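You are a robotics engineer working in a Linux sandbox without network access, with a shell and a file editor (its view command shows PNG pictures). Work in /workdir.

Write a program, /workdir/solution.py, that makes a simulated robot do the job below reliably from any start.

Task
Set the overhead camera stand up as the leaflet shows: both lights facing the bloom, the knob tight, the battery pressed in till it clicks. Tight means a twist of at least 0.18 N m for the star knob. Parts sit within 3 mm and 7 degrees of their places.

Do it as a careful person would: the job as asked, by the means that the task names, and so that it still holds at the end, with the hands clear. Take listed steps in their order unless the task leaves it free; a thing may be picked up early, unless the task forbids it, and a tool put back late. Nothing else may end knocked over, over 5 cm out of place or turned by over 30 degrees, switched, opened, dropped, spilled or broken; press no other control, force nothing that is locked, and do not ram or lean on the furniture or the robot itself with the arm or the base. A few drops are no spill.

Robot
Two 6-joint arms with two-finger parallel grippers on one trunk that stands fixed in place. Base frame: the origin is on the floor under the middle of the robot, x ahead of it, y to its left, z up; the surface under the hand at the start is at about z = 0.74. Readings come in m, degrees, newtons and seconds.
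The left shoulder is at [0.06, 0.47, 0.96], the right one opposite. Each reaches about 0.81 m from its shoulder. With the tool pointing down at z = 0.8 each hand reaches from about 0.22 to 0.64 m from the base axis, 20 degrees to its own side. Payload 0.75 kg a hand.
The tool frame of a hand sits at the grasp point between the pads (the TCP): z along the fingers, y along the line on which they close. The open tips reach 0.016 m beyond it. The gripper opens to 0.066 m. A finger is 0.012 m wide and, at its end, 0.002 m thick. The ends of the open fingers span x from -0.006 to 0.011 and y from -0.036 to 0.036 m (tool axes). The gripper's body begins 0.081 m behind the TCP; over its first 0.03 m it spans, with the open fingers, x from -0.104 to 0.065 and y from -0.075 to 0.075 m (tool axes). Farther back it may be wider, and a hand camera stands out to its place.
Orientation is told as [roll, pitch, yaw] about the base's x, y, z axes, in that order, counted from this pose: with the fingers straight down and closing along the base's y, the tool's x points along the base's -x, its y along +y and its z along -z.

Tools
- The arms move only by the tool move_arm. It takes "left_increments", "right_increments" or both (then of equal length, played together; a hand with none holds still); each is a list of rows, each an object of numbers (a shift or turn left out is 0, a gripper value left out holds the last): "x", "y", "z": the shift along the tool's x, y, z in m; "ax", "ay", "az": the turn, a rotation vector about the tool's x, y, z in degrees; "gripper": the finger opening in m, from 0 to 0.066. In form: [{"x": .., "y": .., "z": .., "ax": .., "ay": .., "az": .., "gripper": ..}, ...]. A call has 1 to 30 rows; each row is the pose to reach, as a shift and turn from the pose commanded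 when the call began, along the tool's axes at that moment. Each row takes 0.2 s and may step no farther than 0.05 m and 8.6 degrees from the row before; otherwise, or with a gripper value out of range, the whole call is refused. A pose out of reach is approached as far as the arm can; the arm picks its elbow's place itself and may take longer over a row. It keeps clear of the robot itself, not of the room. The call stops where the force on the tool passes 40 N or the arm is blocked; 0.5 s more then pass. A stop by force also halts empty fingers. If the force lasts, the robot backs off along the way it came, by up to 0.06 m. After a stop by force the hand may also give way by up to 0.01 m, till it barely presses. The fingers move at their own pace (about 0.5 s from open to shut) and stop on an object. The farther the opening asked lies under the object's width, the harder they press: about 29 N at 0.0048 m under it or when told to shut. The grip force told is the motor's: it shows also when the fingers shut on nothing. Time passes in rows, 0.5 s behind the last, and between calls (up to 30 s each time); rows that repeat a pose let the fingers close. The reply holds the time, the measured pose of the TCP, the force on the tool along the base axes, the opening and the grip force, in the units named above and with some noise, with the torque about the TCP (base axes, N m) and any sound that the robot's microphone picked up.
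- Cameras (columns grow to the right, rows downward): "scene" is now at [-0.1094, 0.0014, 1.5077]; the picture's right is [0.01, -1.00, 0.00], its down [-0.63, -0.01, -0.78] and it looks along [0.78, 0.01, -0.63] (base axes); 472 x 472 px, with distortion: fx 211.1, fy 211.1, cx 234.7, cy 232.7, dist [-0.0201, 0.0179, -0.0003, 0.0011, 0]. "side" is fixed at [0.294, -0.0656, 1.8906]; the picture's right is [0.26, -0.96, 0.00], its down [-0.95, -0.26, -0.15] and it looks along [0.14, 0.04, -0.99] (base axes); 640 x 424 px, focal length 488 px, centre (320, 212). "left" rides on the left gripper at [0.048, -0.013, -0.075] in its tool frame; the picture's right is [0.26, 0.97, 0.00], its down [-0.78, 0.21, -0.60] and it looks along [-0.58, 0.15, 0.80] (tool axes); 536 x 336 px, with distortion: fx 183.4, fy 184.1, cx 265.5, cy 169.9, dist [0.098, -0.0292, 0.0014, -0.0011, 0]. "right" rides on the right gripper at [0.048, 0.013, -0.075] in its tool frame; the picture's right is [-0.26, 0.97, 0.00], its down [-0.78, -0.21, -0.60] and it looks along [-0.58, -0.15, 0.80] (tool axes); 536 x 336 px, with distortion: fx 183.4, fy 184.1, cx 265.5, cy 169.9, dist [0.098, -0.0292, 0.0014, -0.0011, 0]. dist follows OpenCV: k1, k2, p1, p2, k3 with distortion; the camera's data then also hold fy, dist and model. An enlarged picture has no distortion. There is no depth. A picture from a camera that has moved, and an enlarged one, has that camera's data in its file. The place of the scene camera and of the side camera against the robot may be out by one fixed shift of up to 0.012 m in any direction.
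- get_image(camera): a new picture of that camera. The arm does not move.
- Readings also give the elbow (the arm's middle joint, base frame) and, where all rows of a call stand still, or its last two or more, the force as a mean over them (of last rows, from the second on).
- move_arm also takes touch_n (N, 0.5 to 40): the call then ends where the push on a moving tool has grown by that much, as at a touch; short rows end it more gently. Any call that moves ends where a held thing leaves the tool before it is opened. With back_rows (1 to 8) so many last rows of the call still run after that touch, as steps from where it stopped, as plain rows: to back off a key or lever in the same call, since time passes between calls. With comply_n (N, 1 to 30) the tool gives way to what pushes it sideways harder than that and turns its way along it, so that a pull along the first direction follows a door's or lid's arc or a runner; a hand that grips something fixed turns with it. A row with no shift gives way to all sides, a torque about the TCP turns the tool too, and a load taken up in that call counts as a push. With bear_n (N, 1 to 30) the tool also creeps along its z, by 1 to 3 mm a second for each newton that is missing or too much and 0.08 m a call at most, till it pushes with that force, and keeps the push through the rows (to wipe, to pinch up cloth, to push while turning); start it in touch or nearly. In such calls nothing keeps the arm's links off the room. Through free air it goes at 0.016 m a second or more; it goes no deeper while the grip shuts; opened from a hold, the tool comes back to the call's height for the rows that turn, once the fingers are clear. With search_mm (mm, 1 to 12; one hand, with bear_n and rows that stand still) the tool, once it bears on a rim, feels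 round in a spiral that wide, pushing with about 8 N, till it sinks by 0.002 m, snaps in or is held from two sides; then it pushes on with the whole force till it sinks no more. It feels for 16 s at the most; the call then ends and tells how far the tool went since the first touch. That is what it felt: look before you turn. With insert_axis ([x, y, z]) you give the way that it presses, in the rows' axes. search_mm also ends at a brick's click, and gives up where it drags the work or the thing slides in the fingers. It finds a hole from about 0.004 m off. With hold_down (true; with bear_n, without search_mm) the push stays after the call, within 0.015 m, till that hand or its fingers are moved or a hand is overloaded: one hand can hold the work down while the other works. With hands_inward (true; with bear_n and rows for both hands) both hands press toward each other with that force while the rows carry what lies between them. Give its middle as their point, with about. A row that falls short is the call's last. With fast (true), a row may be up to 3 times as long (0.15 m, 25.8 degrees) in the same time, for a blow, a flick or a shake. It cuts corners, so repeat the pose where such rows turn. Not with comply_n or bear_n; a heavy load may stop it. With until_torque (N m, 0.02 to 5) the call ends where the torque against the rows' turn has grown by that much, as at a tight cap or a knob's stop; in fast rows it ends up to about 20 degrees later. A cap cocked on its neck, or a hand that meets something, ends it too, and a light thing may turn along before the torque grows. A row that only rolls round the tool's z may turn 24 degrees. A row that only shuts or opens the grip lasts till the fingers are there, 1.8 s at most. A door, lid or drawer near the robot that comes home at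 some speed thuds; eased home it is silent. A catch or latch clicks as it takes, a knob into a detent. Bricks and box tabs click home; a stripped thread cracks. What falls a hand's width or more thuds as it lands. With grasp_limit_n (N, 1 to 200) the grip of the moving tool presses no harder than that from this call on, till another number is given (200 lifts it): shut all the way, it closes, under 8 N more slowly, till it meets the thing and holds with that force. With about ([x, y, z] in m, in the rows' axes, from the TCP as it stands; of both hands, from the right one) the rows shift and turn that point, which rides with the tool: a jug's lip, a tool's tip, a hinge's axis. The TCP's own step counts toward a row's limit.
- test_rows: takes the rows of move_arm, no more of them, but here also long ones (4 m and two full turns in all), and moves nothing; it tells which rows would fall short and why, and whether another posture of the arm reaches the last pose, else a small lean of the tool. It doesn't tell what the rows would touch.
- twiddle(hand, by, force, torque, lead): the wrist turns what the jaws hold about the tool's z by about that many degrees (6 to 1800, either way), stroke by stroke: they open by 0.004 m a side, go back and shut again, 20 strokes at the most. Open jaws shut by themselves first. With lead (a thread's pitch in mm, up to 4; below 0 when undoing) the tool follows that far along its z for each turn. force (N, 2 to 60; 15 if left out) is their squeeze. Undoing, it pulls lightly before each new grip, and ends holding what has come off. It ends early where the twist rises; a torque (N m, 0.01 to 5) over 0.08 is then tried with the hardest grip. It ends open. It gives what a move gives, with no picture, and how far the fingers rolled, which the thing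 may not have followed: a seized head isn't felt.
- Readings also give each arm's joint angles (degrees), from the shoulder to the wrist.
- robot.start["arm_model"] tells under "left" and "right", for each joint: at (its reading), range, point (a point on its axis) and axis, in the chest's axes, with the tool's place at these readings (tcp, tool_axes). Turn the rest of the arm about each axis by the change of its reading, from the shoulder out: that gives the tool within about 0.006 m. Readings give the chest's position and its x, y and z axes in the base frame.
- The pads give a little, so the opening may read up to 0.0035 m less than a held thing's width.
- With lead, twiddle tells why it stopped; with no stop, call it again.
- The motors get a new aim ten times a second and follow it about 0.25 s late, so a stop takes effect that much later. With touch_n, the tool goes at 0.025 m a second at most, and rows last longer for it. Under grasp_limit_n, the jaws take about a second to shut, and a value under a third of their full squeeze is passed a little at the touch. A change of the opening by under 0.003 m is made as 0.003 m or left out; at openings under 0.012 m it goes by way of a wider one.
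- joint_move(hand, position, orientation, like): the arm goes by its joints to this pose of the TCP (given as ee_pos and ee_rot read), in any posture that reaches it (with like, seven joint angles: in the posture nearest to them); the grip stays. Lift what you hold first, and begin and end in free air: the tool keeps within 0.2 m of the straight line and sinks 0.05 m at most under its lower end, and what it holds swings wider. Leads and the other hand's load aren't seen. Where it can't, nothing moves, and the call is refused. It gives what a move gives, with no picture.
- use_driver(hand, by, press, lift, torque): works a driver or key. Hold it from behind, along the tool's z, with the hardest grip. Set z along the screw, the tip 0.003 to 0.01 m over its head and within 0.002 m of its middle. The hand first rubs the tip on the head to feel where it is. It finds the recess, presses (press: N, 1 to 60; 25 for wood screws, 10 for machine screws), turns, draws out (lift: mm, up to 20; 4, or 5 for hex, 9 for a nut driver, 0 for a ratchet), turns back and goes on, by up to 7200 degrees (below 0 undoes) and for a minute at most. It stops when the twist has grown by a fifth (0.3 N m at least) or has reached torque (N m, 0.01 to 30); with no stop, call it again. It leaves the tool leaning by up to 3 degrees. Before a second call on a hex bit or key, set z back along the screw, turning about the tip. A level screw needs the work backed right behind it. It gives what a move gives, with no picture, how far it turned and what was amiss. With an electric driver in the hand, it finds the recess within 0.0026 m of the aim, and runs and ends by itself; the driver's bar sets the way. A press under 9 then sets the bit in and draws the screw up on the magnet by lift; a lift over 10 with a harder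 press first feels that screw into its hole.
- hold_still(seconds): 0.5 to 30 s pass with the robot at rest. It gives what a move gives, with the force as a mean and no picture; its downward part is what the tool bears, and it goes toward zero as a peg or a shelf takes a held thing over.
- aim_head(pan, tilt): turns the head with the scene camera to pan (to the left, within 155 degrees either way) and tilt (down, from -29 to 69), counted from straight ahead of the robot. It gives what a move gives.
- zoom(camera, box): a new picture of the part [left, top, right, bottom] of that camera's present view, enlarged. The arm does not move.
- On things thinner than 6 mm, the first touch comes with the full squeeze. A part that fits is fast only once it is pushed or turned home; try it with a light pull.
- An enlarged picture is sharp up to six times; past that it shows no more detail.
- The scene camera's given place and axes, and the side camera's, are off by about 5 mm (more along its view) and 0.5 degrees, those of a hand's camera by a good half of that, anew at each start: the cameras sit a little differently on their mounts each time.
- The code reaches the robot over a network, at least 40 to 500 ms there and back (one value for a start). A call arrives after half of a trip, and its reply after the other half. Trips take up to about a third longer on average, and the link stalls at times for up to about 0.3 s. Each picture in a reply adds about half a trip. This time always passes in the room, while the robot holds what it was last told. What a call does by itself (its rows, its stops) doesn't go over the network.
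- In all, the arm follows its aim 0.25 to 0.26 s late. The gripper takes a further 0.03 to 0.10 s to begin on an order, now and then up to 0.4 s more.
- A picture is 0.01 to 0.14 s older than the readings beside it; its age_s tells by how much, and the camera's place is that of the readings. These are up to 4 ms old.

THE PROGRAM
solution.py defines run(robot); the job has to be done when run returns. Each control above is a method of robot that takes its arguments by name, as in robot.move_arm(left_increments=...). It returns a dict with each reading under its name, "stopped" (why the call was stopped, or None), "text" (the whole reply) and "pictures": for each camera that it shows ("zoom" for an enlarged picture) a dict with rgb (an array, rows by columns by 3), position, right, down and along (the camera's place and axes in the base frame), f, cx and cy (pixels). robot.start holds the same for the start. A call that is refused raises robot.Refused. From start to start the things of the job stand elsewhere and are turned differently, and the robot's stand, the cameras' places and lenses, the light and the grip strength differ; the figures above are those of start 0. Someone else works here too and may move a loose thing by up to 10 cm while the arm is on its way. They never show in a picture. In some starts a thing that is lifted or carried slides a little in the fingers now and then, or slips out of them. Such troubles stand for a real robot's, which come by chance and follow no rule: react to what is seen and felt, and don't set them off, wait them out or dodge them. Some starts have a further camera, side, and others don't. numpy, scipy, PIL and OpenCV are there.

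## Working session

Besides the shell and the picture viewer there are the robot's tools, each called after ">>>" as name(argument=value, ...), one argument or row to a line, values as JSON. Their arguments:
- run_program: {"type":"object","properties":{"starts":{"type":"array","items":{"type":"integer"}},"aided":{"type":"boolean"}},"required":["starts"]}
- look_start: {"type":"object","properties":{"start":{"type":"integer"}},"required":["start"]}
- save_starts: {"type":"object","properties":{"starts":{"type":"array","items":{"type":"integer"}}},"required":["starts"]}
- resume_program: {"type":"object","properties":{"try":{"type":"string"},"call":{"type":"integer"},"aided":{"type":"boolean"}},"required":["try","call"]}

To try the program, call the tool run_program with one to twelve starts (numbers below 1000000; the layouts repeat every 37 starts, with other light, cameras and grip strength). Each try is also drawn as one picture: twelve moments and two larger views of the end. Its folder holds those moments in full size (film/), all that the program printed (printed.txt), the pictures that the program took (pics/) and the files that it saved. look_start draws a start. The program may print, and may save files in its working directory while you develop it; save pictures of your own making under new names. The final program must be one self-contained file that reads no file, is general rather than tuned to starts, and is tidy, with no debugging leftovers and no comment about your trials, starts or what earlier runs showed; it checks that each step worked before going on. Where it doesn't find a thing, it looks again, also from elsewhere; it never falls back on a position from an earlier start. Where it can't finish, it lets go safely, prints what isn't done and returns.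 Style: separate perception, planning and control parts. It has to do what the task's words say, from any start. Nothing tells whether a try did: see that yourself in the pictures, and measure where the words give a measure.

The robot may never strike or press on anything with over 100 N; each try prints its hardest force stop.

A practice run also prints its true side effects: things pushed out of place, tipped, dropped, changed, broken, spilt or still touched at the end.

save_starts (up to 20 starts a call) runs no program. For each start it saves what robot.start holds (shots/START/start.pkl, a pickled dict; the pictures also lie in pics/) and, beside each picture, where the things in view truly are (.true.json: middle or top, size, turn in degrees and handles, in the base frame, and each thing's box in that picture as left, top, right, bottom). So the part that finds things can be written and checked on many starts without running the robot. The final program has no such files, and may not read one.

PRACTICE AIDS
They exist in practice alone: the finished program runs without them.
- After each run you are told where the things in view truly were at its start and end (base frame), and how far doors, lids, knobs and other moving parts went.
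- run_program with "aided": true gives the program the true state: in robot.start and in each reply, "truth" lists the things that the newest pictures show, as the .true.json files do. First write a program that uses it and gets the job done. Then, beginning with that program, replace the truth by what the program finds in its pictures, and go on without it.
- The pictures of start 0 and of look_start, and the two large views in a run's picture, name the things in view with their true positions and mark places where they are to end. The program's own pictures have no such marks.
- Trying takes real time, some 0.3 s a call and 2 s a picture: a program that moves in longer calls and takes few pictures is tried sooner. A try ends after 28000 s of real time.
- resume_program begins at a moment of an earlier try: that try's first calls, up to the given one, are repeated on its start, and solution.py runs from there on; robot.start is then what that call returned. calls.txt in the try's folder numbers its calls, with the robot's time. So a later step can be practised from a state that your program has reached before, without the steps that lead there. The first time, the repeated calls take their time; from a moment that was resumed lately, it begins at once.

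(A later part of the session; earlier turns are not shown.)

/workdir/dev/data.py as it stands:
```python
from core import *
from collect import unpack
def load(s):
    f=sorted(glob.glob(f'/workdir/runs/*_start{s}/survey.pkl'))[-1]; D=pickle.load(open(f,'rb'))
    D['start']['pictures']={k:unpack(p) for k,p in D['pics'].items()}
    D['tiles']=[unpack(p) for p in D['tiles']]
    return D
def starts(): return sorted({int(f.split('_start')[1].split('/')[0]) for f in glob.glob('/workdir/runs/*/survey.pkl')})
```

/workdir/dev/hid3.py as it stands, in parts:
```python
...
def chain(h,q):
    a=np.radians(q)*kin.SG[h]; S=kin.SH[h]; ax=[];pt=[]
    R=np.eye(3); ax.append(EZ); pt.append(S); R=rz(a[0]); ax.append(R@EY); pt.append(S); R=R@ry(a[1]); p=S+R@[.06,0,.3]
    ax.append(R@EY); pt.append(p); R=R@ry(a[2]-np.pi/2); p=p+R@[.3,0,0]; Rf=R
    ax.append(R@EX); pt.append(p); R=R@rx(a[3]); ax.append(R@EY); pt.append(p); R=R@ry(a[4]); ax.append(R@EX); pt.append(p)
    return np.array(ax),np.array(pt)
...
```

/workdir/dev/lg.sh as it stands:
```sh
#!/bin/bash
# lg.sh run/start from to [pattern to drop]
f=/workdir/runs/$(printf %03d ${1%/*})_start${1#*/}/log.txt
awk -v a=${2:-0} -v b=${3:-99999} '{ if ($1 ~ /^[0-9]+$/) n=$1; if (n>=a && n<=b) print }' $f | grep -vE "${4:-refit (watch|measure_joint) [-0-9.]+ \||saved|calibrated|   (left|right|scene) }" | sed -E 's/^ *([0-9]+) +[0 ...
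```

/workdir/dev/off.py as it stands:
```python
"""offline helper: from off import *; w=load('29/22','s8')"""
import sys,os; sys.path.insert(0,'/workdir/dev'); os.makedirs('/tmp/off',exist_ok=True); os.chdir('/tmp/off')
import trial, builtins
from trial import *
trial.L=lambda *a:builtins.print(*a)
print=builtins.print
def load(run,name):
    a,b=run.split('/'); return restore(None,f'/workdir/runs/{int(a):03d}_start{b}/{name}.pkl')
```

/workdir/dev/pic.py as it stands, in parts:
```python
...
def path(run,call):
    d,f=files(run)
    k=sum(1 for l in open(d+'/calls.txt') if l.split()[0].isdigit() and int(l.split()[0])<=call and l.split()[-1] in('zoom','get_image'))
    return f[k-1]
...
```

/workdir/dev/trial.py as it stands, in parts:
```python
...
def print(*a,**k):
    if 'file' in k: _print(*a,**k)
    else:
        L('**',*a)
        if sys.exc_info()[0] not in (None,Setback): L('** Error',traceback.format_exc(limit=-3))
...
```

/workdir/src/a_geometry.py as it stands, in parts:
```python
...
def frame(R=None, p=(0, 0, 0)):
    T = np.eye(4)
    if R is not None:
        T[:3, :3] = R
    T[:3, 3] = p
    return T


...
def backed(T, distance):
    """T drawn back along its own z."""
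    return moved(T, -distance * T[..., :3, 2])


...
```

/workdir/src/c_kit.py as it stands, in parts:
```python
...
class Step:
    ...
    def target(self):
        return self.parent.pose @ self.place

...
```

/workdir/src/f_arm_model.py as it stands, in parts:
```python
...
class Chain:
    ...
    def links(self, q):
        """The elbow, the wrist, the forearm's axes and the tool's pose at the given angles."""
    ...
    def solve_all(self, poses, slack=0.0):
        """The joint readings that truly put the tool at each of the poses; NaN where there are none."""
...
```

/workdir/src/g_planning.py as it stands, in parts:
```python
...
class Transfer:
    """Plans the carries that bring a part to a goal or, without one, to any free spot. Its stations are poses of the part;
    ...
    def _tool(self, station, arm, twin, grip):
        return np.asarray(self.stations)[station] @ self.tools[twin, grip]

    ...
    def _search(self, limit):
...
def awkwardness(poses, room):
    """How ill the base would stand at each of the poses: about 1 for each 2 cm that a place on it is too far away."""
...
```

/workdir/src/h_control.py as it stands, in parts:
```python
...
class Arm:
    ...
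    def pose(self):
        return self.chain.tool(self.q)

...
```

```bash
cd /workdir; dev/lg.sh 34/7 16 92 xxxx | grep -A4 calibrated | cut -c1-400;  dev/lg.sh 34/7 360 1130 'refit (watch|measure_joint) [-0-9.]+ \||saved|find|plan .* held|rock' | cut -c1-150
```

```text
80 calibrated True sb9/0.0 sp4/0.1 sg9/0.1 lb9/0.0 lb9/0.0 lb9/0.2 lp7/0.1 lp7/1.2 lp7/0.8 lp7/1.0 lp7/0.2 lp7/0.6 lb9/0.0 lb9/0.6 lb8/0.2 lb9/0.3 rb9/0.0 rb9/0.1 rb9/0.2 rg8/0.3 rg8/0.3 rg9/0.5 rg6/0
80 left [-0.0 -0.5 -0.3 0.7 4.0 -1.5 -1.0 -0.4 0.4 0.1 -0.1 -0.1 3.2 0.5 -1.7 -0.1 0.4]
80 right [-0.5 0.1 0.5 1.2 1.8 0.9 -0.6 0.4 3.5 0.1 -0.1 -0.0 1.5 -0.3 -0.3 0.5 -0.1]
80 scene [-10.6 -1.4 -7.5 -0.2 0.0 0.2] [err [-8.1 0.7 0.5] tilt 0/0] [err [-9.9 1.5 0.] tilt 0/0 old] [err [-8.0 0.0 0.] tilt 0/0]
92 survey front 0.246 wall -0.69 base [443.9 24.7] -83 [] plin1.9 bloo1.7 knob1.1 colu0.7 coun1.2 came1.6 batt1.5 ligh1.5 ligh1.4 micr1.2 31s
369 survey front 0.246 wall -0.69 base [377.4 17.7] -35 [] colu0.7 1s
369 == step bloom
375 plan bloom left cost 3.4 last True w44 tip [0.0 4.2 31.8] tilts 15>45 open 58,58 to [353.5 -16.4 758.4] st 2 chk 2 0.0s
385 hold bloom gap 42.9/44 [6.4 -6.8 6.5 -0.3 -0.7 0.3]
388 refit measure_load 1.11 | bloom s0.93 n94 d[-6.6 6.0 -6.4 0.9 -3.2 0.2] [err [-10.7 2.8 3.9] tilt 60/58]
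401 joint bloom [-8.7 -0.7 24.1] [-0.1 0.3 0.] entry 13 gap 42.9 [err [-7.3 0.6 1.7] tilt 1/1]
409 joint bloom [2.6 -2.0 23.1] [-0.5 0.9 0.] entry 13 gap 42.9 [err [-7.9 0.3 0.6] tilt 1/2]
434 joint bloom [2.9 -1.0 13.7] [-2.2 -2.9 -0.] entry 13 gap 42.6 [err [-7.7 0.3 1.2] tilt 3/3]
445 joint bloom [-0.1 2.3 18.] [0.2 0.0 -0.] entry 13 gap 42.6 [err [-8.3 0.8 1.5] tilt 1/1]
479 joint bloom [-0.3 -3.6 14.6] [-2.1 2.9 0.] entry 13 gap 42.2 [err [-8.6 0.3 2.] tilt 3/3]
490 joint bloom [1.7 1.1 27.5] [-0.5 -1.7 -0.] entry 13 gap 42.2 [err [-8.1 0.1 -0.1] tilt 2/1]
505 joint bloom [-0.4 0.1 7.6] [-0.3 0.3 0.] entry 13 gap 42.2 [err [-7.6 0.8 1.3] tilt 0/1]
514 joint bloom [-0.2 -1.2 1.3] [-1.1 0.7 0.] entry 13 gap 0.0 [err [-7.9 0.6 2.3] tilt 1/0]
514 == step light
525 plan light right cost 8.9 last False w46 tip [1.5 0.0 66.] tilts 0>0 open 60,60 to [411.5 -610.7 748.] st 497 chk 40 1.0s
532 hold light gap 45.0/46 [1.2 -0.1 -0.2 0.1 -0.4 -0.2]
535 refit measure_load 1.32 | light s0.87 n452 d[-1.9 0.2 0.3 -0.5 -0.6 0.2] [err [-7.3 0.3 -0.5] tilt 90/90]
538 refit measure_load 1.02 | light s0.83 n355 d[0.0 0.1 0.6 -0.9 0.3 -0.] [err [-6.7 0.3 -0.9] tilt 91/91]
550 plan light right cost 5.0 last True w46 tip [0.9 0.0 64.8] tilts 52>37 open 60,60 to [432.7 -70.3 753.7] st 2 chk 5 0.1s
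559 hold light gap 45.0/46 [-0.8 -0.5 -1.6 -0.2 0.2 0.1]
562 refit measure_load 0.59 | light s0.85 n360 d[-0.4 0.8 1.6 0.2 -0.2 -0.] [err [-6.6 1.5 -2.1] tilt 90/90]
571 joint light [-1.7 0.8 38.4] [-0.5 -0.2 0.1] entry 14 gap 45.0 [err [-7.2 0.3 2.3] tilt 1/1]
575 joint light [0.8 5.0 15.2] [-0.9 0.7 0.] entry 14 gap 45.0 [err [-6.9 0.6 2.] tilt 1/1]
589 joint light [0.6 0.1 0.2] [0.1 0.0 0.4] entry 14 gap 45.0 [err [-7.2 0.6 1.4] tilt 0/1]
597 joint light [0.5 -0.3 0.1] [0.3 0.1 -0.5] entry 14 gap 0.0 [err [-7.1 0.8 1.1] tilt 0/0]
597 == step light
604 plan light right cost 14.0 last False w46 tip [1.5 0.0 65.8] tilts 8>7 open 60,60 to [338.5 -175.7 748.] st 501 chk 194 2.7s
612 hold light gap 45.0/46 [-0.5 -0.3 0.2 0.1 -0.1 0.2]
615 refit measure_load 1.20 | light s0.77 n407 d[-0.2 -0.7 1.2 -0.0 -0.5 -0.2] [err [-7.5 0.5 -0.5] tilt 89/90]
619 refit measure_load 1.00 | light s0.87 n231 d[-0.0 0.1 0.3 -0.5 -0.5 0.] [err [-7.2 0.1 1.3] tilt 91/91]
631 plan light left cost 9.6 last False w46 tip [1.4 0.0 65.4] tilts 22>22 open 60,60 to [683.5 394.3 748.] st 507 chk 122 1.7s
641 hold light gap 45.0/46 [3.9 4.4 -2.9 0.5 -0.9 1.5]
644 refit measure_load 0.83 | light s0.83 n292 d[-1.3 1.3 2.1 -0.1 0.8 -0.2] [err [-6.7 1.1 1.2] tilt 93/93]
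648 refit measure_load 0.83 | light s0.82 n333 d[-0.2 0.2 -0.0 0.1 0.5 -0.2] [err [-9.7 2.0 0.2] tilt 93/93]
659 plan light left cost 5.4 last True w46 tip [1.1 0.0 78.9] tilts 45>45 open 60,60 to [274.6 40.8 753.1] st 2 chk 58 0.5s
668 hold light gap 45.4/46 [-0.9 -1.8 1.7 0.3 -1.5 -2.1]
671 refit measure_load 1.03 | light s0.85 n392 d[2.2 -0.2 -0.7 -0.0 1.2 2.5] [err [-8.6 1.7 0.9] tilt 91/90]
680 joint light [9.5 -14.6 52.5] [-1.9 -3.0 -1.8] entry 14 gap 45.4 [err [-8.9 -0.2 1.3] tilt 3/4]
684 joint light [9.7 -10.5 32.5] [-1.7 -3.1 -2.3] entry 14 gap 45.4 [err [-8.5 0.0 1.1] tilt 3/4]
718 joint light [5.7 0.4 14.6] [-1.6 -3.1 -0.5] entry 14 gap 45.0 [err [-8.7 -0.2 0.3] tilt 3/4]
724 joint light [1.6 -3.0 23.7] [-0.7 -0.4 -0.3] entry 14 gap 45.0 [err [-8.2 0.5 0.2] tilt 1/1]
752 joint light [4.6 -0.3 14.4] [-1.4 -2.0 0.1] entry 14 gap 45.0 [err [-8.1 -0.3 0.4] tilt 2/3]
763 refit measure_joint 0.39 REGAIN | light s0.59 n735 d[-0.9 2.1 -2.5 1.0 -0.3 -0.2] | base s0.82 n882 d[1.1 0.6 1.1 0.0 0.0 -0.3] [err [-9.2 1.9 -1.
763 joint light [1.0 -5.0 24.5] [0.2 -0.5 0.2] entry 14 gap 45.0 [err [-9.2 1.9 -1.3] tilt 0/1]
781 refit measure_joint 0.32 REGAIN | light s0.46 n523 d[0.5 -1.4 1.5 0.3 1.5 -0.] | base s0.83 n486 d[-0.9 -1.0 -0.8 0.0 -0.0 0.2] [err [-10.7 1.2 -1
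781 joint light [0.9 0.6 12.5] [0.1 1.3 -0.1] entry 14 gap 45.0 [err [-10.7 1.2 -1.1] tilt 1/4]
787 joint light [12.5 -0.4 26.7] [-2.5 -5.1 -0.8] entry 14 gap 45.0 [err [-8.1 -0.9 0.7] tilt 6/7]
821 joint light [5.5 2.7 14.6] [-1.8 -2.8 0.6] entry 14 gap 45.0 [err [-8.0 -0.2 0.6] tilt 3/4]
827 joint light [-1.5 -1.5 19.9] [-0.4 -0.3 0.3] entry 14 gap 45.0 [err [-8.5 -0.1 1.3] tilt 0/0]
861 joint light [-0.6 0.4 7.1] [0.8 0.2 0.5] entry 14 gap 45.0 [err [-8.6 -0.0 0.5] tilt 1/1]
868 joint light [0.5 0.1 0.2] [-0.3 0.1 -0.2] entry 14 gap 0.0 [err [-7.9 -0.7 0.8] tilt 0/0]
868 == step column
876 plan column left cost 3.7 last True w20 tip [0.0 3.7 55.2] tilts 38>37 open 34,34 to [414.7 69.3 750.6] st 2 chk 2 0.0s
881 refit watch 0.15 REGAIN | column s0.75 n90 d[-0.2 -4.2 -0.0 1.6 -0.2 -0.7] [err [-10.3 2.9 -0.5] tilt 2/4]
889 ** Setback: the fingers did not close on the column as they should.
905 survey front 0.246 wall -0.69 base [377.0 16.3] -35 [] boom1.4 knob0.9 colu0.7 coun1.2 4s
905 == step column
911 plan column left cost 3.7 last True w20 tip [0.0 3.7 55.2] tilts 37>37 open 34,34 to [414.7 69.3 750.6] st 2 chk 2 0.0s
920 hold column gap 19.4/20 [0.4 -4.2 -2.4 -1.5 -0.4 -0.5]
923 refit measure_load 0.26 | column s0.85 n201 d[0.2 2.7 1.0 2.8 -0.1 1.8] [err [-9.7 1.8 -0.1] tilt 5/5]
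934 joint column [3.0 -18.9 61.2] [-3.4 -0.2 -1.8] entry 35 gap 19.4 [err [-8.5 0.5 1.6] tilt 4/3]
938 joint column [-0.9 -1.2 35.9] [-0.2 -0.6 -0.7] entry 35 gap 19.4 [err [-8.4 -0.1 1.3] tilt 1/1]
972 refit measure_joint 0.17 REGAIN | column s0.75 n186 d[1.8 2.1 -0.4 -4.3 3.5 0.1] | base s0.78 n551 d[-0.0 0.1 -0.2 -0.0 0.0 0.] [err [-8.8 -0.1 -0
972 joint column [-0.1 -5.8 33.7] [-4.9 3.2 -0.3] entry 35 gap 19.4 [err [-8.8 -0.1 -0.6] tilt 6/6]
978 joint column [-0.8 -3.7 44.8] [-0.6 -0.0 0.4] entry 35 gap 19.4 [err [-8.8 0.4 0.2] tilt 1/1]
1003 refit measure_joint 0.11 REGAIN | column s0.78 n146 d[1.5 1.9 -0.1 -3.5 2.7 0.1] | base s0.78 n523 d[0.0 -0.3 -0.3 -0.0 0.0 0.1] [err [-8.2 -0.6 
1003 joint column [0.1 -3.4 33.9] [-3.6 2.5 -0.1] entry 35 gap 19.4 [err [-8.2 -0.6 -0.4] tilt 4/5]
1014 refit measure_joint 0.19 REGAIN | column s0.66 n425 d[0.8 1.2 0.1 0.3 0.4 -1.1] | base s0.81 n1137 d[0.0 0.2 0.3 0.0 0.0 -0.] [err [-8.2 1.0 -0.9
1014 joint column [4.3 -1.4 46.9] [-0.4 -0.6 -1.1] entry 35 gap 19.4 [err [-8.2 1.0 -0.9] tilt 1/1]
1031 joint column [-0.2 -4.1 34.4] [-0.7 0.4 -0.4] entry 35 gap 19.4 [err [-7.8 0.9 -0.4] tilt 1/1]
1037 joint column [-1.0 -3.2 42.5] [-0.2 0.2 -0.3] entry 35 gap 19.4 [err [-8.3 0.4 0.9] tilt 1/0]
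1061 joint column [0.5 -3.0 35.5] [-0.4 -0.0 -0.2] entry 35 gap 19.4 [err [-8.4 0.9 0.6] tilt 1/1]
1067 joint column [1.0 -2.9 40.1] [-0.2 -0.1 -0.3] entry 35 gap 19.4 [err [-8.1 0.2 0.7] tilt 0/0]
1078 joint column [-0.4 -3.1 35.5] [-0.4 -0.1 0.] entry 35 gap 19.4 [err [-8.3 0.5 0.6] tilt 1/1]
1089 joint column [-0.6 -2.0 40.4] [-0.0 0.3 -0.1] entry 35 gap 19.4 [err [-9.4 -0.1 -1.8] tilt 0/0]
1103 joint column [-2.2 -2.5 32.5] [-0.0 -0.2 0.] entry 35 gap 19.4 [err [-8.5 0.3 -2.2] tilt 0/0]
1109 joint column [1.5 -1.9 44.5] [-0.4 -0.2 0.2] entry 35 gap 19.4 [err [-9.4 0.3 0.4] tilt 1/1]
1120 joint column [-0.2 -0.0 22.8] [-0.8 -1.1 0.1] entry 35 gap 19.4 [err [-8.9 -0.0 1.] tilt 1/1]
1127 joint column [-0.0 -0.5 1.2] [-0.0 -0.1 0.3] entry 35 gap 0.0 [err [-8.4 0.0 1.4] tilt 0/0]
1127 == step boom
```

```bash
cd /workdir; sed -n '1,/^class Calibration/p' src/f_arm_model.py; awk '$1>=262 && $1<=275' runs/034_start7/moves.txt | cut -c1-170; python3 - <<'EOF'
import pickle
s=pickle.load(open('/workdir/shots/7/start.pkl','rb'))
for j in s['arm_model']['left']['joints']: print(j)
EOF
```

```text
# ======================================================================================================================
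# The robot's model: kinematics and calibration
# ======================================================================================================================

HANDS = ('left', 'right')
DOWNWARD = np.diag([-1.0, 1.0, -1.0])
OPEN = 0.066
FINGERTIP = np.array([3, 0, 16]) * MM
UPPER_ARM = Shape(25).lofted([(40, (-35, 35), (-50, 50)), (330, (-35, 90), (-50, 50))]).finish(60)
FOREARM = Shape(25).lofted([(-32, (-35, 270), (-42, 42)), (38, (-35, 270), (-42, 42))]).finish(60)


def other_hand(hand):
    return HANDS[1 - HANDS.index(hand)]


@functools.lru_cache
def hand_shape(gap_mm, fingers_only=False):
    """The gripper in the tool's frame, with some room to spare around everything but the fingers."""
    shape = Shape(4)
    for side in (-1, 1):
        sections = ((16, (-3, 9), (0, 2)), (-40, (-23, 22), (6.5, 24)), (-57, (-29, 27), (8.5, 27)), (-72, (-24, 18), (8.5, 27)))
        shape.lofted([(z, xs, side * (np.array(ys) + gap_mm / 2)) for z, xs, ys in sections])
    if not fingers_only:
        shape.spacing = 10 * MM
        shape.lofted([(z, (-36, 29), (-79, 79)) for z in (-68, -104)])
        shape.lofted([(z, (-40, 36), (-36, 36)) for z in (-104, -225)])
        shape.lofted([(z, xs, (-27, 27)) for z, xs in ((-63, (48, 54)), (-77, (25, 69)), (-92, (25, 56)))])
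        shape.lofted([(z, xs, (-25, 25)) for z, xs in ((-88, (-101, -95)), (-108, (-108, -36)), (-124, (-113, -36)),
                                                       (-140, (-80, -36)))])
    return shape.finish(120)


def hand_with(gap, fingers_only=False):
    return hand_shape(int(round(np.clip(gap, 0, OPEN) / MM)), fingers_only)


class Chain:
    """One arm's kinematics. Joint angles are radians about z, y, y, x, y, x; the wrist is always kept bent one way."""

    UPPER, LOWER, HAND = np.array([0.06, 0, 0.3]), 0.3, 0.2
    TOOL_AXES = np.array([[0.0, 0, 1], [0, 1, 0], [-1, 0, 0]])
    LOW = np.array([-165, -95, 22, -168, 14, -168]) * DEG
    HIGH = np.array([165, 66, 145, 168, 120, 168]) * DEG

    def __init__(self, start, hand):
        model, chest = start['arm_model'][hand], np.array(start['chest position'])
        self.shoulder = chest + model['point'][1]
        self.signs = np.array([-1, 1, 1, -1, 1, -1]) if model['axis'][0][2] < 0 else np.ones(6)
        tool = frame(Rotation.from_matrix(np.array(model['tool_axes']).T).as_matrix(), chest + model['tcp'])
        self.told_mount = inv(tool) @ View.of(start['pictures'][hand]).pose
        self.adjust(np.zeros(17))

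    def adjust(self, errors):
        """Takes on six joint offsets, a nudge of the camera on its mount, and a shift and tilt of the whole arm."""
        self.offsets = errors[:6].copy()
        self.mount = self.told_mount @ nudged(np.eye(4), errors[6:12])
        self.stand = frame(rot([*errors[15:17], 0]), self.shoulder + errors[12:15]) @ frame(p=-self.shoulder)

    def links(self, q):
        """The elbow, the wrist, the forearm's axes and the tool's pose at the given angles."""
        upper = rz(q[0]) @ ry(q[1])
        elbow = self.shoulder + upper @ self.UPPER
        fore = upper @ ry(q[2] - np.pi / 2) @ rx(q[3])
        wrist = elbow + self.LOWER * fore[:, 0]
        hand = fore @ ry(q[4]) @ rx(q[5])
        return elbow, wrist, fore, frame(hand @ self.TOOL_AXES, wrist + self.HAND * hand[:, 0])

    def told(self, q):
        """The tool's pose as the robot reckons it."""
        return self.links(q)[3]

    def tool(self, q):
        """The tool's true pose."""
        return self.stand @ self.links(q + self.offsets)[3]

    def camera(self, q):
        return self.tool(q) @ self.mount

    def jacobian(self, q):
        elbow, wrist, fore, tool = self.links(q)
        side = rz(q[0])[:, 1]
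        axes = np.array([EZ, side, side, fore[:, 0], fore[:, 1], tool[:3, 2]])
        points = np.array([self.shoulder, self.shoulder, elbow, wrist, wrist, wrist])
        return np.vstack([np.cross(axes, tool[:3, 3] - points).T, axes.T])

    def solve_all(self, poses, slack=0.0):
        """The joint readings that truly put the tool at each of the poses; NaN where there are none."""
        poses = inv(self.stand) @ poses
        x, y, z = (poses[:, :3, 3] - self.HAND * poses[:, :3, 2] - self.shoulder).T
        upper, distance = norm(self.UPPER), np.sqrt(x * x + y * y + z * z)
        bend = (upper ** 2 + self.LOWER ** 2 - distance ** 2) / (2 * upper * self.LOWER)
        lift = (upper ** 2 + distance ** 2 - self.LOWER ** 2) / (2 * upper * distance)
        crook = np.arctan2(self.UPPER[0], self.UPPER[2])
        waist = np.arctan2(y, x)
        shoulder = np.arctan2(np.hypot(x, y), z) - np.arccos(np.clip(lift, -1, 1)) - crook
        elbow = np.pi - np.arccos(np.clip(bend, -1, 1)) + crook
        slope = shoulder + elbow - np.pi / 2
        ahead = np.stack([np.cos(waist) * np.cos(slope), np.sin(waist) * np.cos(slope), -np.sin(slope)], 1)
        side = np.stack([-np.sin(waist), np.cos(waist), 0 * waist], 1)
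        W = np.stack([ahead, side, np.cross(ahead, side)], 1) @ poses[:, :3, :3] @ self.TOOL_AXES.T
        q = np.stack([waist, shoulder, elbow, np.arctan2(W[:, 1, 0], -W[:, 2, 0]), np.arccos(np.clip(W[:, 0, 0], -1, 1)),
                      np.arctan2(W[:, 0, 1], W[:, 0, 2])], 1) - self.offsets
        q[(bend <= -1) | ~self.allows(q, slack)] = np.nan
        return q

    def solve(self, pose, slack=0.0):
        q = self.solve_all(pose[None], slack)[0]
        return None if np.isnan(q[0]) else q

    def allows(self, q, slack=0.0):
        """Whether the joints are in their ranges, and the bracket on the gripper stays off the forearm."""
        bent = q[..., 4] + 42 * DEG * ramp(-np.cos(q[..., 5]), 0.3, 0.9) > 142 * DEG + slack
        return (q > self.LOW - slack).all(-1) & (q < self.HIGH + slack).all(-1) & ~bent

    def strain(self, q):
        """A cost that grows as joints near their limits, and is endless where there are no angles."""
        slack = np.minimum(q - self.LOW, self.HIGH - q)
        cost = (ramp(slack, np.array([10, 10, 28, 20, 20, 20]) * DEG, 0) ** 2).sum(-1) + 0.1 * (q[..., [3, 5]] ** 2).sum(-1) / 4
        return np.where(np.isnan(cost), np.inf, cost)

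    def bodies(self, q, gap):
        """The hand and the forearm as (shape, pose) pairs."""
        elbow, _, fore, tool = self.links(q + self.offsets)
        return [(hand_with(gap), self.stand @ tool), (FOREARM, self.stand @ frame(fore, elbow))]

    def upper_arm(self, q):
        return UPPER_ARM, frame(rz(q[0]) @ ry(q[1]), self.shoulder)

    def sharpened(self, q, told):
        """Joint angles that agree with the noisy joint readings and with the much steadier reading of the tool."""
        weights = 1 / np.repeat([0.1 * MM, 0.06 * DEG], 3) ** 2
        for _ in range(2):
            J = self.jacobian(q)
            q = q + np.linalg.solve(J.T * weights @ J + np.eye(6) / (0.15 * DEG) ** 2,
                                    J.T * weights @ offset(self.told(q), told))
        return q


class Calibration:
262 565.5 move_arm right 30 {} [0.3659, -0.1016, 1.052] [7.7, 5.3, -0.5] [-0.06, 0.0, 0.0] 0.0659 0.1
263 568.6 move_arm right 11 {} [0.3745, -0.1077, 0.8391] [-5.5, -4.2, 3.4] [0.09, 0.12, 0.2] 0.0659 0.1
267 574.1 move_arm left 12 {} [0.372, -0.0245, 0.8299] [-11.8, 11.3, 8.1] [0.12, 0.01, -0.07] 0.0427 12.8
268 576.8 move_arm left 9 {} [0.3737, -0.022, 0.8286] [-24.1, 22.6, 6.7] [-0.07, -0.07, 0.11] 0.0427 13.4
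269 579.4 move_arm left 9 {} [0.3686, -0.0236, 0.8255] [-5.6, 5.1, 6.3] [0.05, 0.1, -0.11] 0.0427 13.0
270 582.0 move_arm left 8 {} [0.3718, -0.0229, 0.8311] [-9.2, 9.8, 8.2] [0.07, 0.13, -0.07] 0.0427 13.0
271 584.9 move_arm left 10 {} [0.3682, -0.0228, 0.8247] [-6.3, 7.5, 7.0] [0.06, 0.1, -0.12] 0.0427 12.2
272 587.4 move_arm left 8 {} [0.3675, -0.0237, 0.8286] [-10.7, 9.9, 7.7] [-0.01, 0.08, -0.02] 0.0427 12.9
273 589.8 move_arm left 9 {} [0.3681, -0.0236, 0.8303] [-8.7, 9.2, 7.7] [0.08, 0.09, -0.09] 0.0427 12.5
274 592.5 move_arm left 9 {} [0.3663, -0.0203, 0.8193] [-21.7, 19.1, 7.1] [-0.05, -0.12, 0.11] 0.0427 12.9
275 594.6 move_arm left 6 {} [0.3671, -0.0214, 0.8268] [-12.2, 11.3, 8.5] [-0.04, 0.03, -0.04] 0.0427 13.2Traceback (most recent call last):
  File "<stdin>", line 3, in <module>
KeyError: 'joints'
```

```bash
cd /workdir; python3 - <<'EOF'
import pickle
s=pickle.load(open('/workdir/shots/7/start.pkl','rb'))
print({k:v for k,v in s['arm_model']['left'].items() if k in('range','at')})
EOF
grep -h "out of reach" runs/03[0-4]_*/log.txt | wc -l; grep -l "out of reach" runs/0[23]*/log.txt; grep -A0 "out of reach" runs/034_start7/log.txt | cut -c1-250 | head -3; python3 - <<'EOF'
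import sys; sys.path.insert(0,'/workdir/dev')
from off import *
for s in ('s0','s1','s3','s6'):
    w=load('34/7',s); a=w.arms['left']; print(s,a.trim/DEG, (a.q-a.aim)/DEG, a.q/DEG)
EOF
```

```text
{'at': [61.63, 25.35, 0.0, 52.64, -0.01, 102.76, 61.59], 'range': [[-175.0, 175.0], [-104.0, 70.0], [0.0, 0.0], [2.0, 178.0], [-175.0, 175.0], [-105.0, 126.0], [-175.0, 175.0]]}
6
runs/034_start7/log.txt
 273  464s   ! left hand out of reach, approached as far as the arm can: row 8 (row 8: joint 2 at its end (1 is at the shoulder); short by 0.004 m and 1.0 degrees)
 283  478s   ! left hand out of reach, approached as far as the arm can: row 4 (row 4: joint 2 at its end (1 is at the shoulder); short by 0.004 m and 0.0 degrees)
 292  485s   ! left hand out of reach, approached as far as the arm can: row 5 (row 5: joint 2 at its end (1 is at the shoulder); short by 0.004 m and 0.0 degrees)
s0 [[ 0.1 -0.1  0.   0.2  0.1 -0. ]
 [-0.1  0.2  0.   0.1 -0.3 -0. ]] [-0.   3.1  0.5  0.1 -0.2 -0. ] [-58.7  53.6  50.6  -1.1  72.1 -22. ]
s1 [[ 0.1 -6.4  3.3 -0.8 -0.7  1.5]
 [ 0.1 -5.6  3.1 -0.9 -1.1  1.1]] [ 0.1 -3.6  3.6 -1.2 -1.1  1.6] [-38.8  45.1  75.8 -51.2  60.9 -70.6]
s3 [[-0.7 -5.6  1.6  3.7  1.6 -4. ]
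 [-0.8 -4.9  1.4  4.1  0.9 -3.8]] [-1.1 -3.2  1.1  3.6  1.9 -3.6] [-75.2  13.5 116.   45.7  27.  -74.5]
s6 [[ 0.2 -3.4  3.8  0.  -6.3  0.3]
 [ 0.1 -3.8  7.  -0.3 -2.7  0. ]] [ 0.1 -0.7  2.8  0.  -1.3 -0.1] [-49.4  46.8  29.    1.2 107.4 -38. ]
```

```bash
cd /workdir; ls runs/034_start7/v | awk -F_ '$1>=196 && $1<=310' | tr '\n' ' '; cat dev/show.py; python3 dev/show.py 34/7:217,255,266
```

```text
0196_bloom.jpg 0205_bloom.jpg 0217_bloom.jpg 0228_bloom.jpg 0255_bloom.jpg 0266_bloom.jpg 0301_bloom.jpg import sys,glob,cv2,numpy as np
sys.path.insert(0,'/workdir/dev')
from PIL import Image
ims=[]
for a in sys.argv[1:]:
    run,ns=a.split(':')
    for n in ns.split(','):
        for f in sorted(glob.glob(f'/workdir/runs/{run.split("/")[0].zfill(3)}_start{run.split("/")[1]}/v/{int(n):04d}_*')):
            im=cv2.imread(f)[...,::-1]
            if im.shape[1]>1610: im=cv2.resize(im,(1608,im.shape[0]*1608//im.shape[1]),interpolation=cv2.INTER_AREA)
            ims.append(im)
rows=[]; 
for im in ims:
    if rows and rows[-1].shape[0]==im.shape[0] and rows[-1].shape[1]+im.shape[1]<=1610: rows[-1]=np.hstack([rows[-1],im])
    else: rows.append(im)
W=max(r.shape[1] for r in rows)
Image.fromarray(np.vstack([np.pad(r,((0,2),(0,W-r.shape[1]),(0,0))) for r in rows])).save('/tmp/a.png')
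```

View /tmp/a.png

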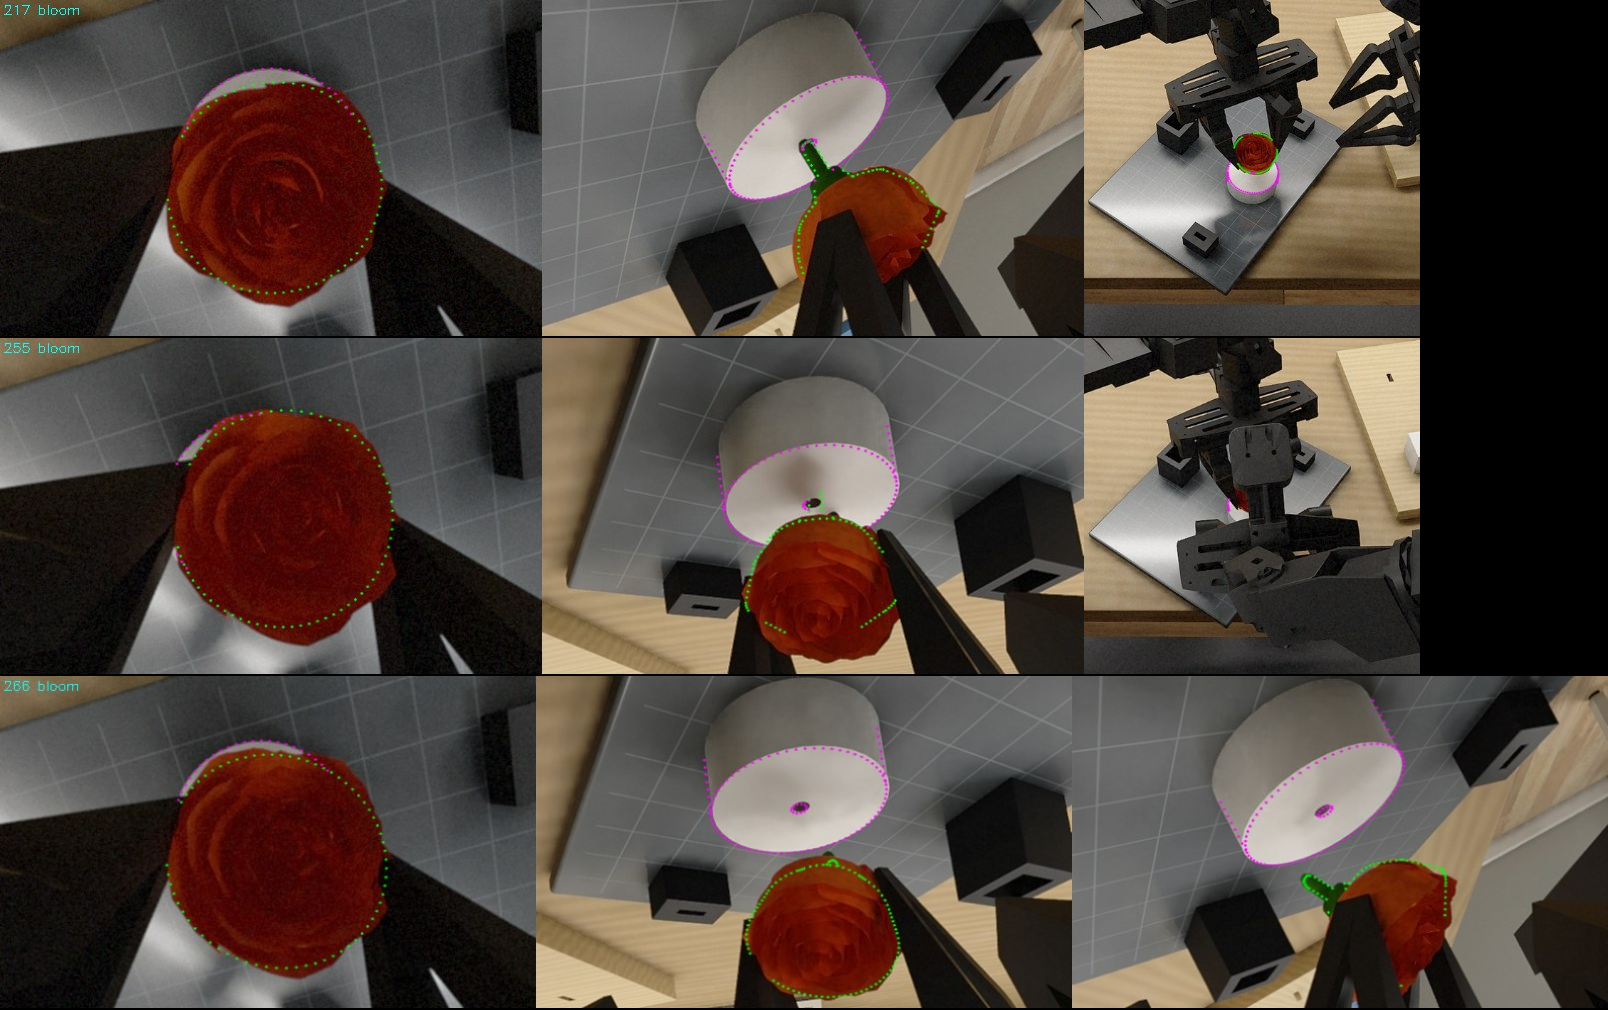

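```bash
cd /workdir; awk '$1>=205 && $1<=255 && $4=="left"' runs/034_start7/moves.txt | cut -d' ' -f1,3,5- | cut -c1-120
```

```text
206 move_arm 2 {} [0.36, -0.0234, 0.82] [10.3, -14.9, -2.6] [0.17, 0.06, -0.05] 0.044 11.3
207 move_arm 2 {} [0.3598, -0.023, 0.8205] [0.1, 0.5, -3.2] [-0.14, -0.11, 0.02] 0.044 11.2
208 move_arm 2 {} [0.3605, -0.0219, 0.8166] [-6.9, 6.3, 2.0] [-0.18, -0.09, 0.07] 0.044 11.4
209 move_arm 3 {} [0.3623, -0.0247, 0.8163] [3.0, -3.0, 2.9] [0.11, 0.18, -0.05] 0.044 10.8
210 move_arm 3 {} [0.3615, -0.0238, 0.8183] [10.1, -13.2, -2.8] [0.03, -0.07, -0.01] 0.044 10.8
211 move_arm 2 {} [0.361, -0.0238, 0.8186] [8.8, -10.2, -3.6] [-0.11, -0.13, 0.02] 0.044 10.5
212 move_arm 4 {} [0.3607, -0.0236, 0.8196] [8.3, -10.2, -2.5] [0.12, 0.07, -0.07] 0.044 11.2
213 move_arm 8 {} [0.3631, -0.0273, 0.8179] [-5.7, 8.4, 4.1] [-0.05, -0.1, 0.04] 0.044 11.3
214 move_arm 5 {} [0.3609, -0.0252, 0.8148] [2.8, -3.9, 10.8] [0.07, 0.16, -0.08] 0.0438 12.6
218 move_arm 2 {} [0.3618, -0.027, 0.8213] [-2.4, 2.6, 0.1] [0.06, 0.08, -0.03] 0.0438 12.2
219 move_arm 2 {} [0.3618, -0.027, 0.8213] [-0.9, 0.8, 0.4] [0.11, 0.12, -0.02] 0.0438 13.1
220 move_arm 3 {} [0.3632, -0.0238, 0.8197] [-9.1, 11.6, 0.0] [-0.08, -0.18, -0.02] 0.0438 13.0
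229 move_arm 3 {} [0.363, -0.0233, 0.8159] [-10.7, 13.2, 0.2] [-0.13, -0.14, 0.03] 0.0438 13.2
230 move_arm 5 {} [0.3633, -0.0258, 0.8132] [8.1, -12.3, 11.2] [0.09, 0.06, -0.08] 0.0437 13.2
231 move_arm 3 {} [0.3621, -0.0217, 0.8147] [11.7, -14.4, -3.8] [-0.06, 0.03, 0.03] 0.0437 12.3
232 move_arm 2 {} [0.3657, -0.0263, 0.8222] [5.9, -6.8, -2.0] [0.05, 0.08, -0.01] 0.0437 13.3
233 move_arm 4 {} [0.3614, -0.0201, 0.8129] [-8.8, 11.2, 2.9] [-0.08, -0.17, 0.02] 0.0437 12.5
234 move_arm 3 {} [0.3618, -0.0225, 0.8137] [-9.7, 12.1, 0.8] [0.07, 0.1, -0.07] 0.0437 12.5
235 move_arm 2 {} [0.3629, -0.0241, 0.8181] [3.7, -4.2, -3.6] [-0.08, 0.05, 0.05] 0.0437 13.5
236 move_arm 2 {} [0.3613, -0.0222, 0.813] [-6.5, 8.5, 2.5] [-0.05, -0.18, 0.02] 0.0437 12.6
237 move_arm 3 {} [0.3618, -0.0228, 0.8143] [11.1, -15.1, -2.4] [0.17, 0.05, -0.05] 0.0437 13.1
238 move_arm 2 {} [0.3625, -0.0236, 0.817] [-9.3, 11.4, 0.7] [-0.07, -0.08, 0.04] 0.0437 12.4
239 move_arm 2 {} [0.3628, -0.0235, 0.8168] [1.7, -1.6, 2.3] [0.07, 0.15, -0.05] 0.0437 13.0
240 move_arm 6 {} [0.3661, -0.0225, 0.8133] [-5.9, 7.9, 3.2] [-0.07, 0.0, 0.03] 0.0437 12.7
241 move_arm 3 {} [0.362, -0.0219, 0.8146] [5.9, -7.5, -3.0] [-0.08, -0.16, 0.04] 0.0437 12.4
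242 move_arm 2 {} [0.3619, -0.0219, 0.8159] [5.4, -7.2, -2.2] [0.0, -0.01, 0.03] 0.0437 12.6
243 move_arm 2 {} [0.3613, -0.0242, 0.8172] [-5.4, 9.2, 0.6] [0.16, 0.07, -0.07] 0.0437 12.4
244 move_arm 2 {} [0.3637, -0.0226, 0.8137] [-0.1, 0.7, 1.9] [-0.05, 0.03, -0.01] 0.0437 13.0
245 move_arm 2 {} [0.3626, -0.0223, 0.8165] [0.1, -0.4, -2.9] [-0.07, -0.16, 0.07] 0.0437 12.8
246 move_arm 2 {} [0.3632, -0.0241, 0.8167] [12.6, -15.1, -2.4] [0.11, 0.14, -0.05] 0.0437 12.8
247 move_arm 2 {} [0.3636, -0.0219, 0.8149] [5.7, -9.2, -3.6] [-0.04, 0.08, 0.06] 0.0437 13.0
248 move_arm 2 {} [0.3663, -0.0253, 0.8215] [-1.4, 2.3, -3.6] [-0.09, -0.14, 0.04] 0.0437 12.6
249 move_arm 4 {} [0.3601, -0.025, 0.8115] [7.0, -9.8, 8.1] [0.15, 0.05, -0.07] 0.0435 12.8
250 move_arm 5 {} [0.3623, -0.022, 0.8119] [11.4, -15.6, -1.9] [0.09, 0.17, 0.01] 0.0435 12.6
251 move_arm 5 {} [0.358, -0.0247, 0.8075] [-5.7, 5.7, 5.8] [-0.11, -0.04, 0.03] 0.0434 11.8
252 move_arm 5 {} [0.357, -0.0237, 0.8051] [2.5, -5.9, 7.5] [0.14, 0.06, -0.06] 0.0427 13.0
```

```bash
cd /workdir; cat dev/t_lag.py | head -40; cat dev/off.py
```

```text
from data import *
np.set_printoptions(precision=2,suppress=True,linewidth=200)
R=[]
for s in starts():
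    D=load(s)
    for h,k,q0,aim,q in D['lags']:
        c=Chain(D['start'],h); e,w,fore,T=c.links(q); side=rz(q[0])[:,1]; com=w+0.08*T[:3,2]
        tq=lambda ax,p,ms: sum(m*np.cross(r-p,-EZ)@ax for m,r in ms)
        hand=[(1,com)]; fa=hand+[(0.6,(e+w)/2)]; up=fa+[(0.9,e*.6+c.shoulder*.4)]
        g=np.array([0,tq(side,c.shoulder,up)/2.5,tq(side,e,fa)/1.6,tq(fore[:,0],w,hand)/.08,tq(fore[:,1],w,hand)/.08,0])
        if k=='g': R.append((s,h=='left',*(q-q0),*((q-aim)/DEG),*g,norm((w-c.shoulder)[:2])))
R=np.array(R)
for j in range(6):
    for sg in (1,-1):
        m=(R[:,2+j]*sg>2*DEG); X=np.c_[np.ones(m.sum()),R[m,14+j]]; y=R[m,8+j]; k=np.linalg.lstsq(X,y,rcond=None)[0]; r=y-X@k
        per=np.std([r[(R[m,0]==s)&(R[m,1]==h)].mean() for s in starts() for h in (0,1) if ((R[m,0]==s)&(R[m,1]==h)).any()])
        X2=np.c_[np.ones(m.sum()),R[m,20]]; k2=np.linalg.lstsq(X2,y,rcond=None)[0]
        print(j,sg,m.sum(),k,'res %.2f perarm %.2f'%(r.std(),per),'| reach',k2,'%.2f'%(y-X2@k2).std(),'g range',R[m,14+j].min().round(2),R[m,14+j].max().round(2))
"""offline helper: from off import *; w=load('29/22','s8')"""
import sys,os; sys.path.insert(0,'/workdir/dev'); os.makedirs('/tmp/off',exist_ok=True); os.chdir('/tmp/off')
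import trial, builtins
from trial import *
trial.L=lambda *a:builtins.print(*a)
print=builtins.print
def load(run,name):
    a,b=run.split('/'); return restore(None,f'/workdir/runs/{int(a):03d}_start{b}/{name}.pkl')
```

```bash
cd /workdir; dev/lg.sh 34/17 90 204 | grep -E "slide|drag|survey"; python3 - <<'EOF'
import sys; sys.path.insert(0,'/workdir/dev')
from off import *
w=load('34/17','s5'); st=w.bench.steps[6]; k=w.bench['knob']; a=w.arms['left']
print(st.target[:3,3], norm((st.target[:3,3]-a.chain.shoulder)[:2]), a.chain.stand[:3,3]*1e3, a.chain.offsets/DEG, awkwardness(w.bench['base'].pose[None],w.room))
T=Transfer(w.room,k,st.target); m=T._search(7); L1=T.links[T.links[:,0]==1]; print(len(L1), [(i,T.surcharges[i]) for i in T.openings])
for l in L1[:4]:
    tool=T._tool(*l); print(l, a.chain.solve_all(np.array([tool,backed(tool,.02),backed(tool,.05)]))/DEG)
for r in ('34/20','34/0','34/14','34/6'):
    w=load(r,'s5'); st=w.bench.steps[6];a=w.arms['left']; tool=frame(DOWNWARD,st.target[:3,3]+0.031*EZ)
    print(r,round(w.bench.front,3),norm((st.target[:3,3]-a.chain.shoulder)[:2]).round(3),a.chain.solve_all(np.array([tool,backed(tool,.05)]))[:,2]/DEG, awkwardness(w.bench['base'].pose[None],w.room))
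EOF
```

```text
94 survey front 0.306 wall -0.74 base [569.8 -44.3] -167 [] boom1.5 plin1.9 bloo1.7 knob1.1 colu0.6 coun1.6 came1.3 batt1.4 ligh1.6 ligh1.2 micr1.1 13s
94 slide 18 [409.8 -4.3] -17 awk [549.3 10.3] 11s
94 drag right w35 tilt 30 [-70.0 40.0 0.0 0.0 0.0 50.]
122 survey front 0.306 wall -0.74 base [501.8 -10.6] -117 [] colu0.7 4s
122 slide 11 [411.8 -0.6] -17 awk [295.3 10.3] 8s
122 drag right w23 tilt 0 [-50.0 0.0 0.0 0.0 0.0 50.]
151 survey front 0.306 wall -0.74 base [480.7 -19.8] -79 [] colu0.7 3s
151 slide 8 [410.7 0.2] -19 awk [154.1 10.3] 7s
151 drag right w35 tilt 38 [-60.0 10.0 0.0 0.0 0.0 50.]
177 survey front 0.306 wall -0.74 base [420.5 -14.] -31 [] colu0.7 3s
177 slide 2 [410.5 -4.] -21 awk [13.6 10.4] 7s
177 drag left w35 tilt 8 [-10.0 10.0 0.0 0.0 0.0 10.]
204 survey front 0.302 wall -0.74 base [409.3 -4.9] -19 [] colu0.6 2s
204 slide 1 [409.3 -4.9] -19 awk [9.2 9.2] 7s
[0.4 0.1 0.9] 0.5555748893483858 [ 0.6 -3.7  1.8] [ 1.3 -0.2  0.2 -3.6 -0.7  4.6] [9.2]
8 [(np.int64(0), np.float64(0.0)), (np.int64(650), np.float64(inf)), (np.int64(324), np.float64(0.0)), (np.int64(654), np.float64(inf)), (np.int64(150), np.float64(0.0)), (np.int64(652), np.float64(inf)), (np.int64(475), np.float64(0.0)), (np.int64(648), np.float64(inf)), (np.int64(1), np.float64(0.0)), (np.int64(651), np.float64(inf)), (np.int64(325), np.float64(0.0)), (np.int64(655), np.float64(inf)), (np.int64(152), np.float64(0.0)), (np.int64(653), np.float64(inf)), (np.int64(477), np.float64(0.0)), (np.int64(649), np.float64(inf))]
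[  1   0   0 193] [[ -50.2   47.6   38.3    4.7   95.5 -123.7]
 [ -50.2   48.7   32.3    4.7  100.4 -123.6]
 [   nan    nan    nan    nan    nan    nan]]
[  1   0   0 195] [[ -50.2   47.7   37.2    4.7   96.4 -123.7]
 [ -50.2   49.1   30.8    4.7  101.5 -123.6]
 [   nan    nan    nan    nan    nan    nan]]
[1 0 2 0] [[ -50.2   47.6   38.3    4.7   95.5 -153.7]
 [   nan    nan    nan    nan    nan    nan]
 [   nan    nan    nan    nan    nan    nan]]
[1 0 2 2] [[ -50.2   47.7   37.2    4.7   96.4 -153.7]
 [   nan    nan    nan    nan    nan    nan]
 [   nan    nan    nan    nan    nan    nan]]
34/20 0.298 0.551 [45.5 31.4] [8.6]
34/0 0.302 0.54 [50.5 38.8] [10.1]
34/14 0.298 0.544 [49.6 37.4] [8.3]
34/6 0.254 0.539 [52.1 40.9] [1.7]
```

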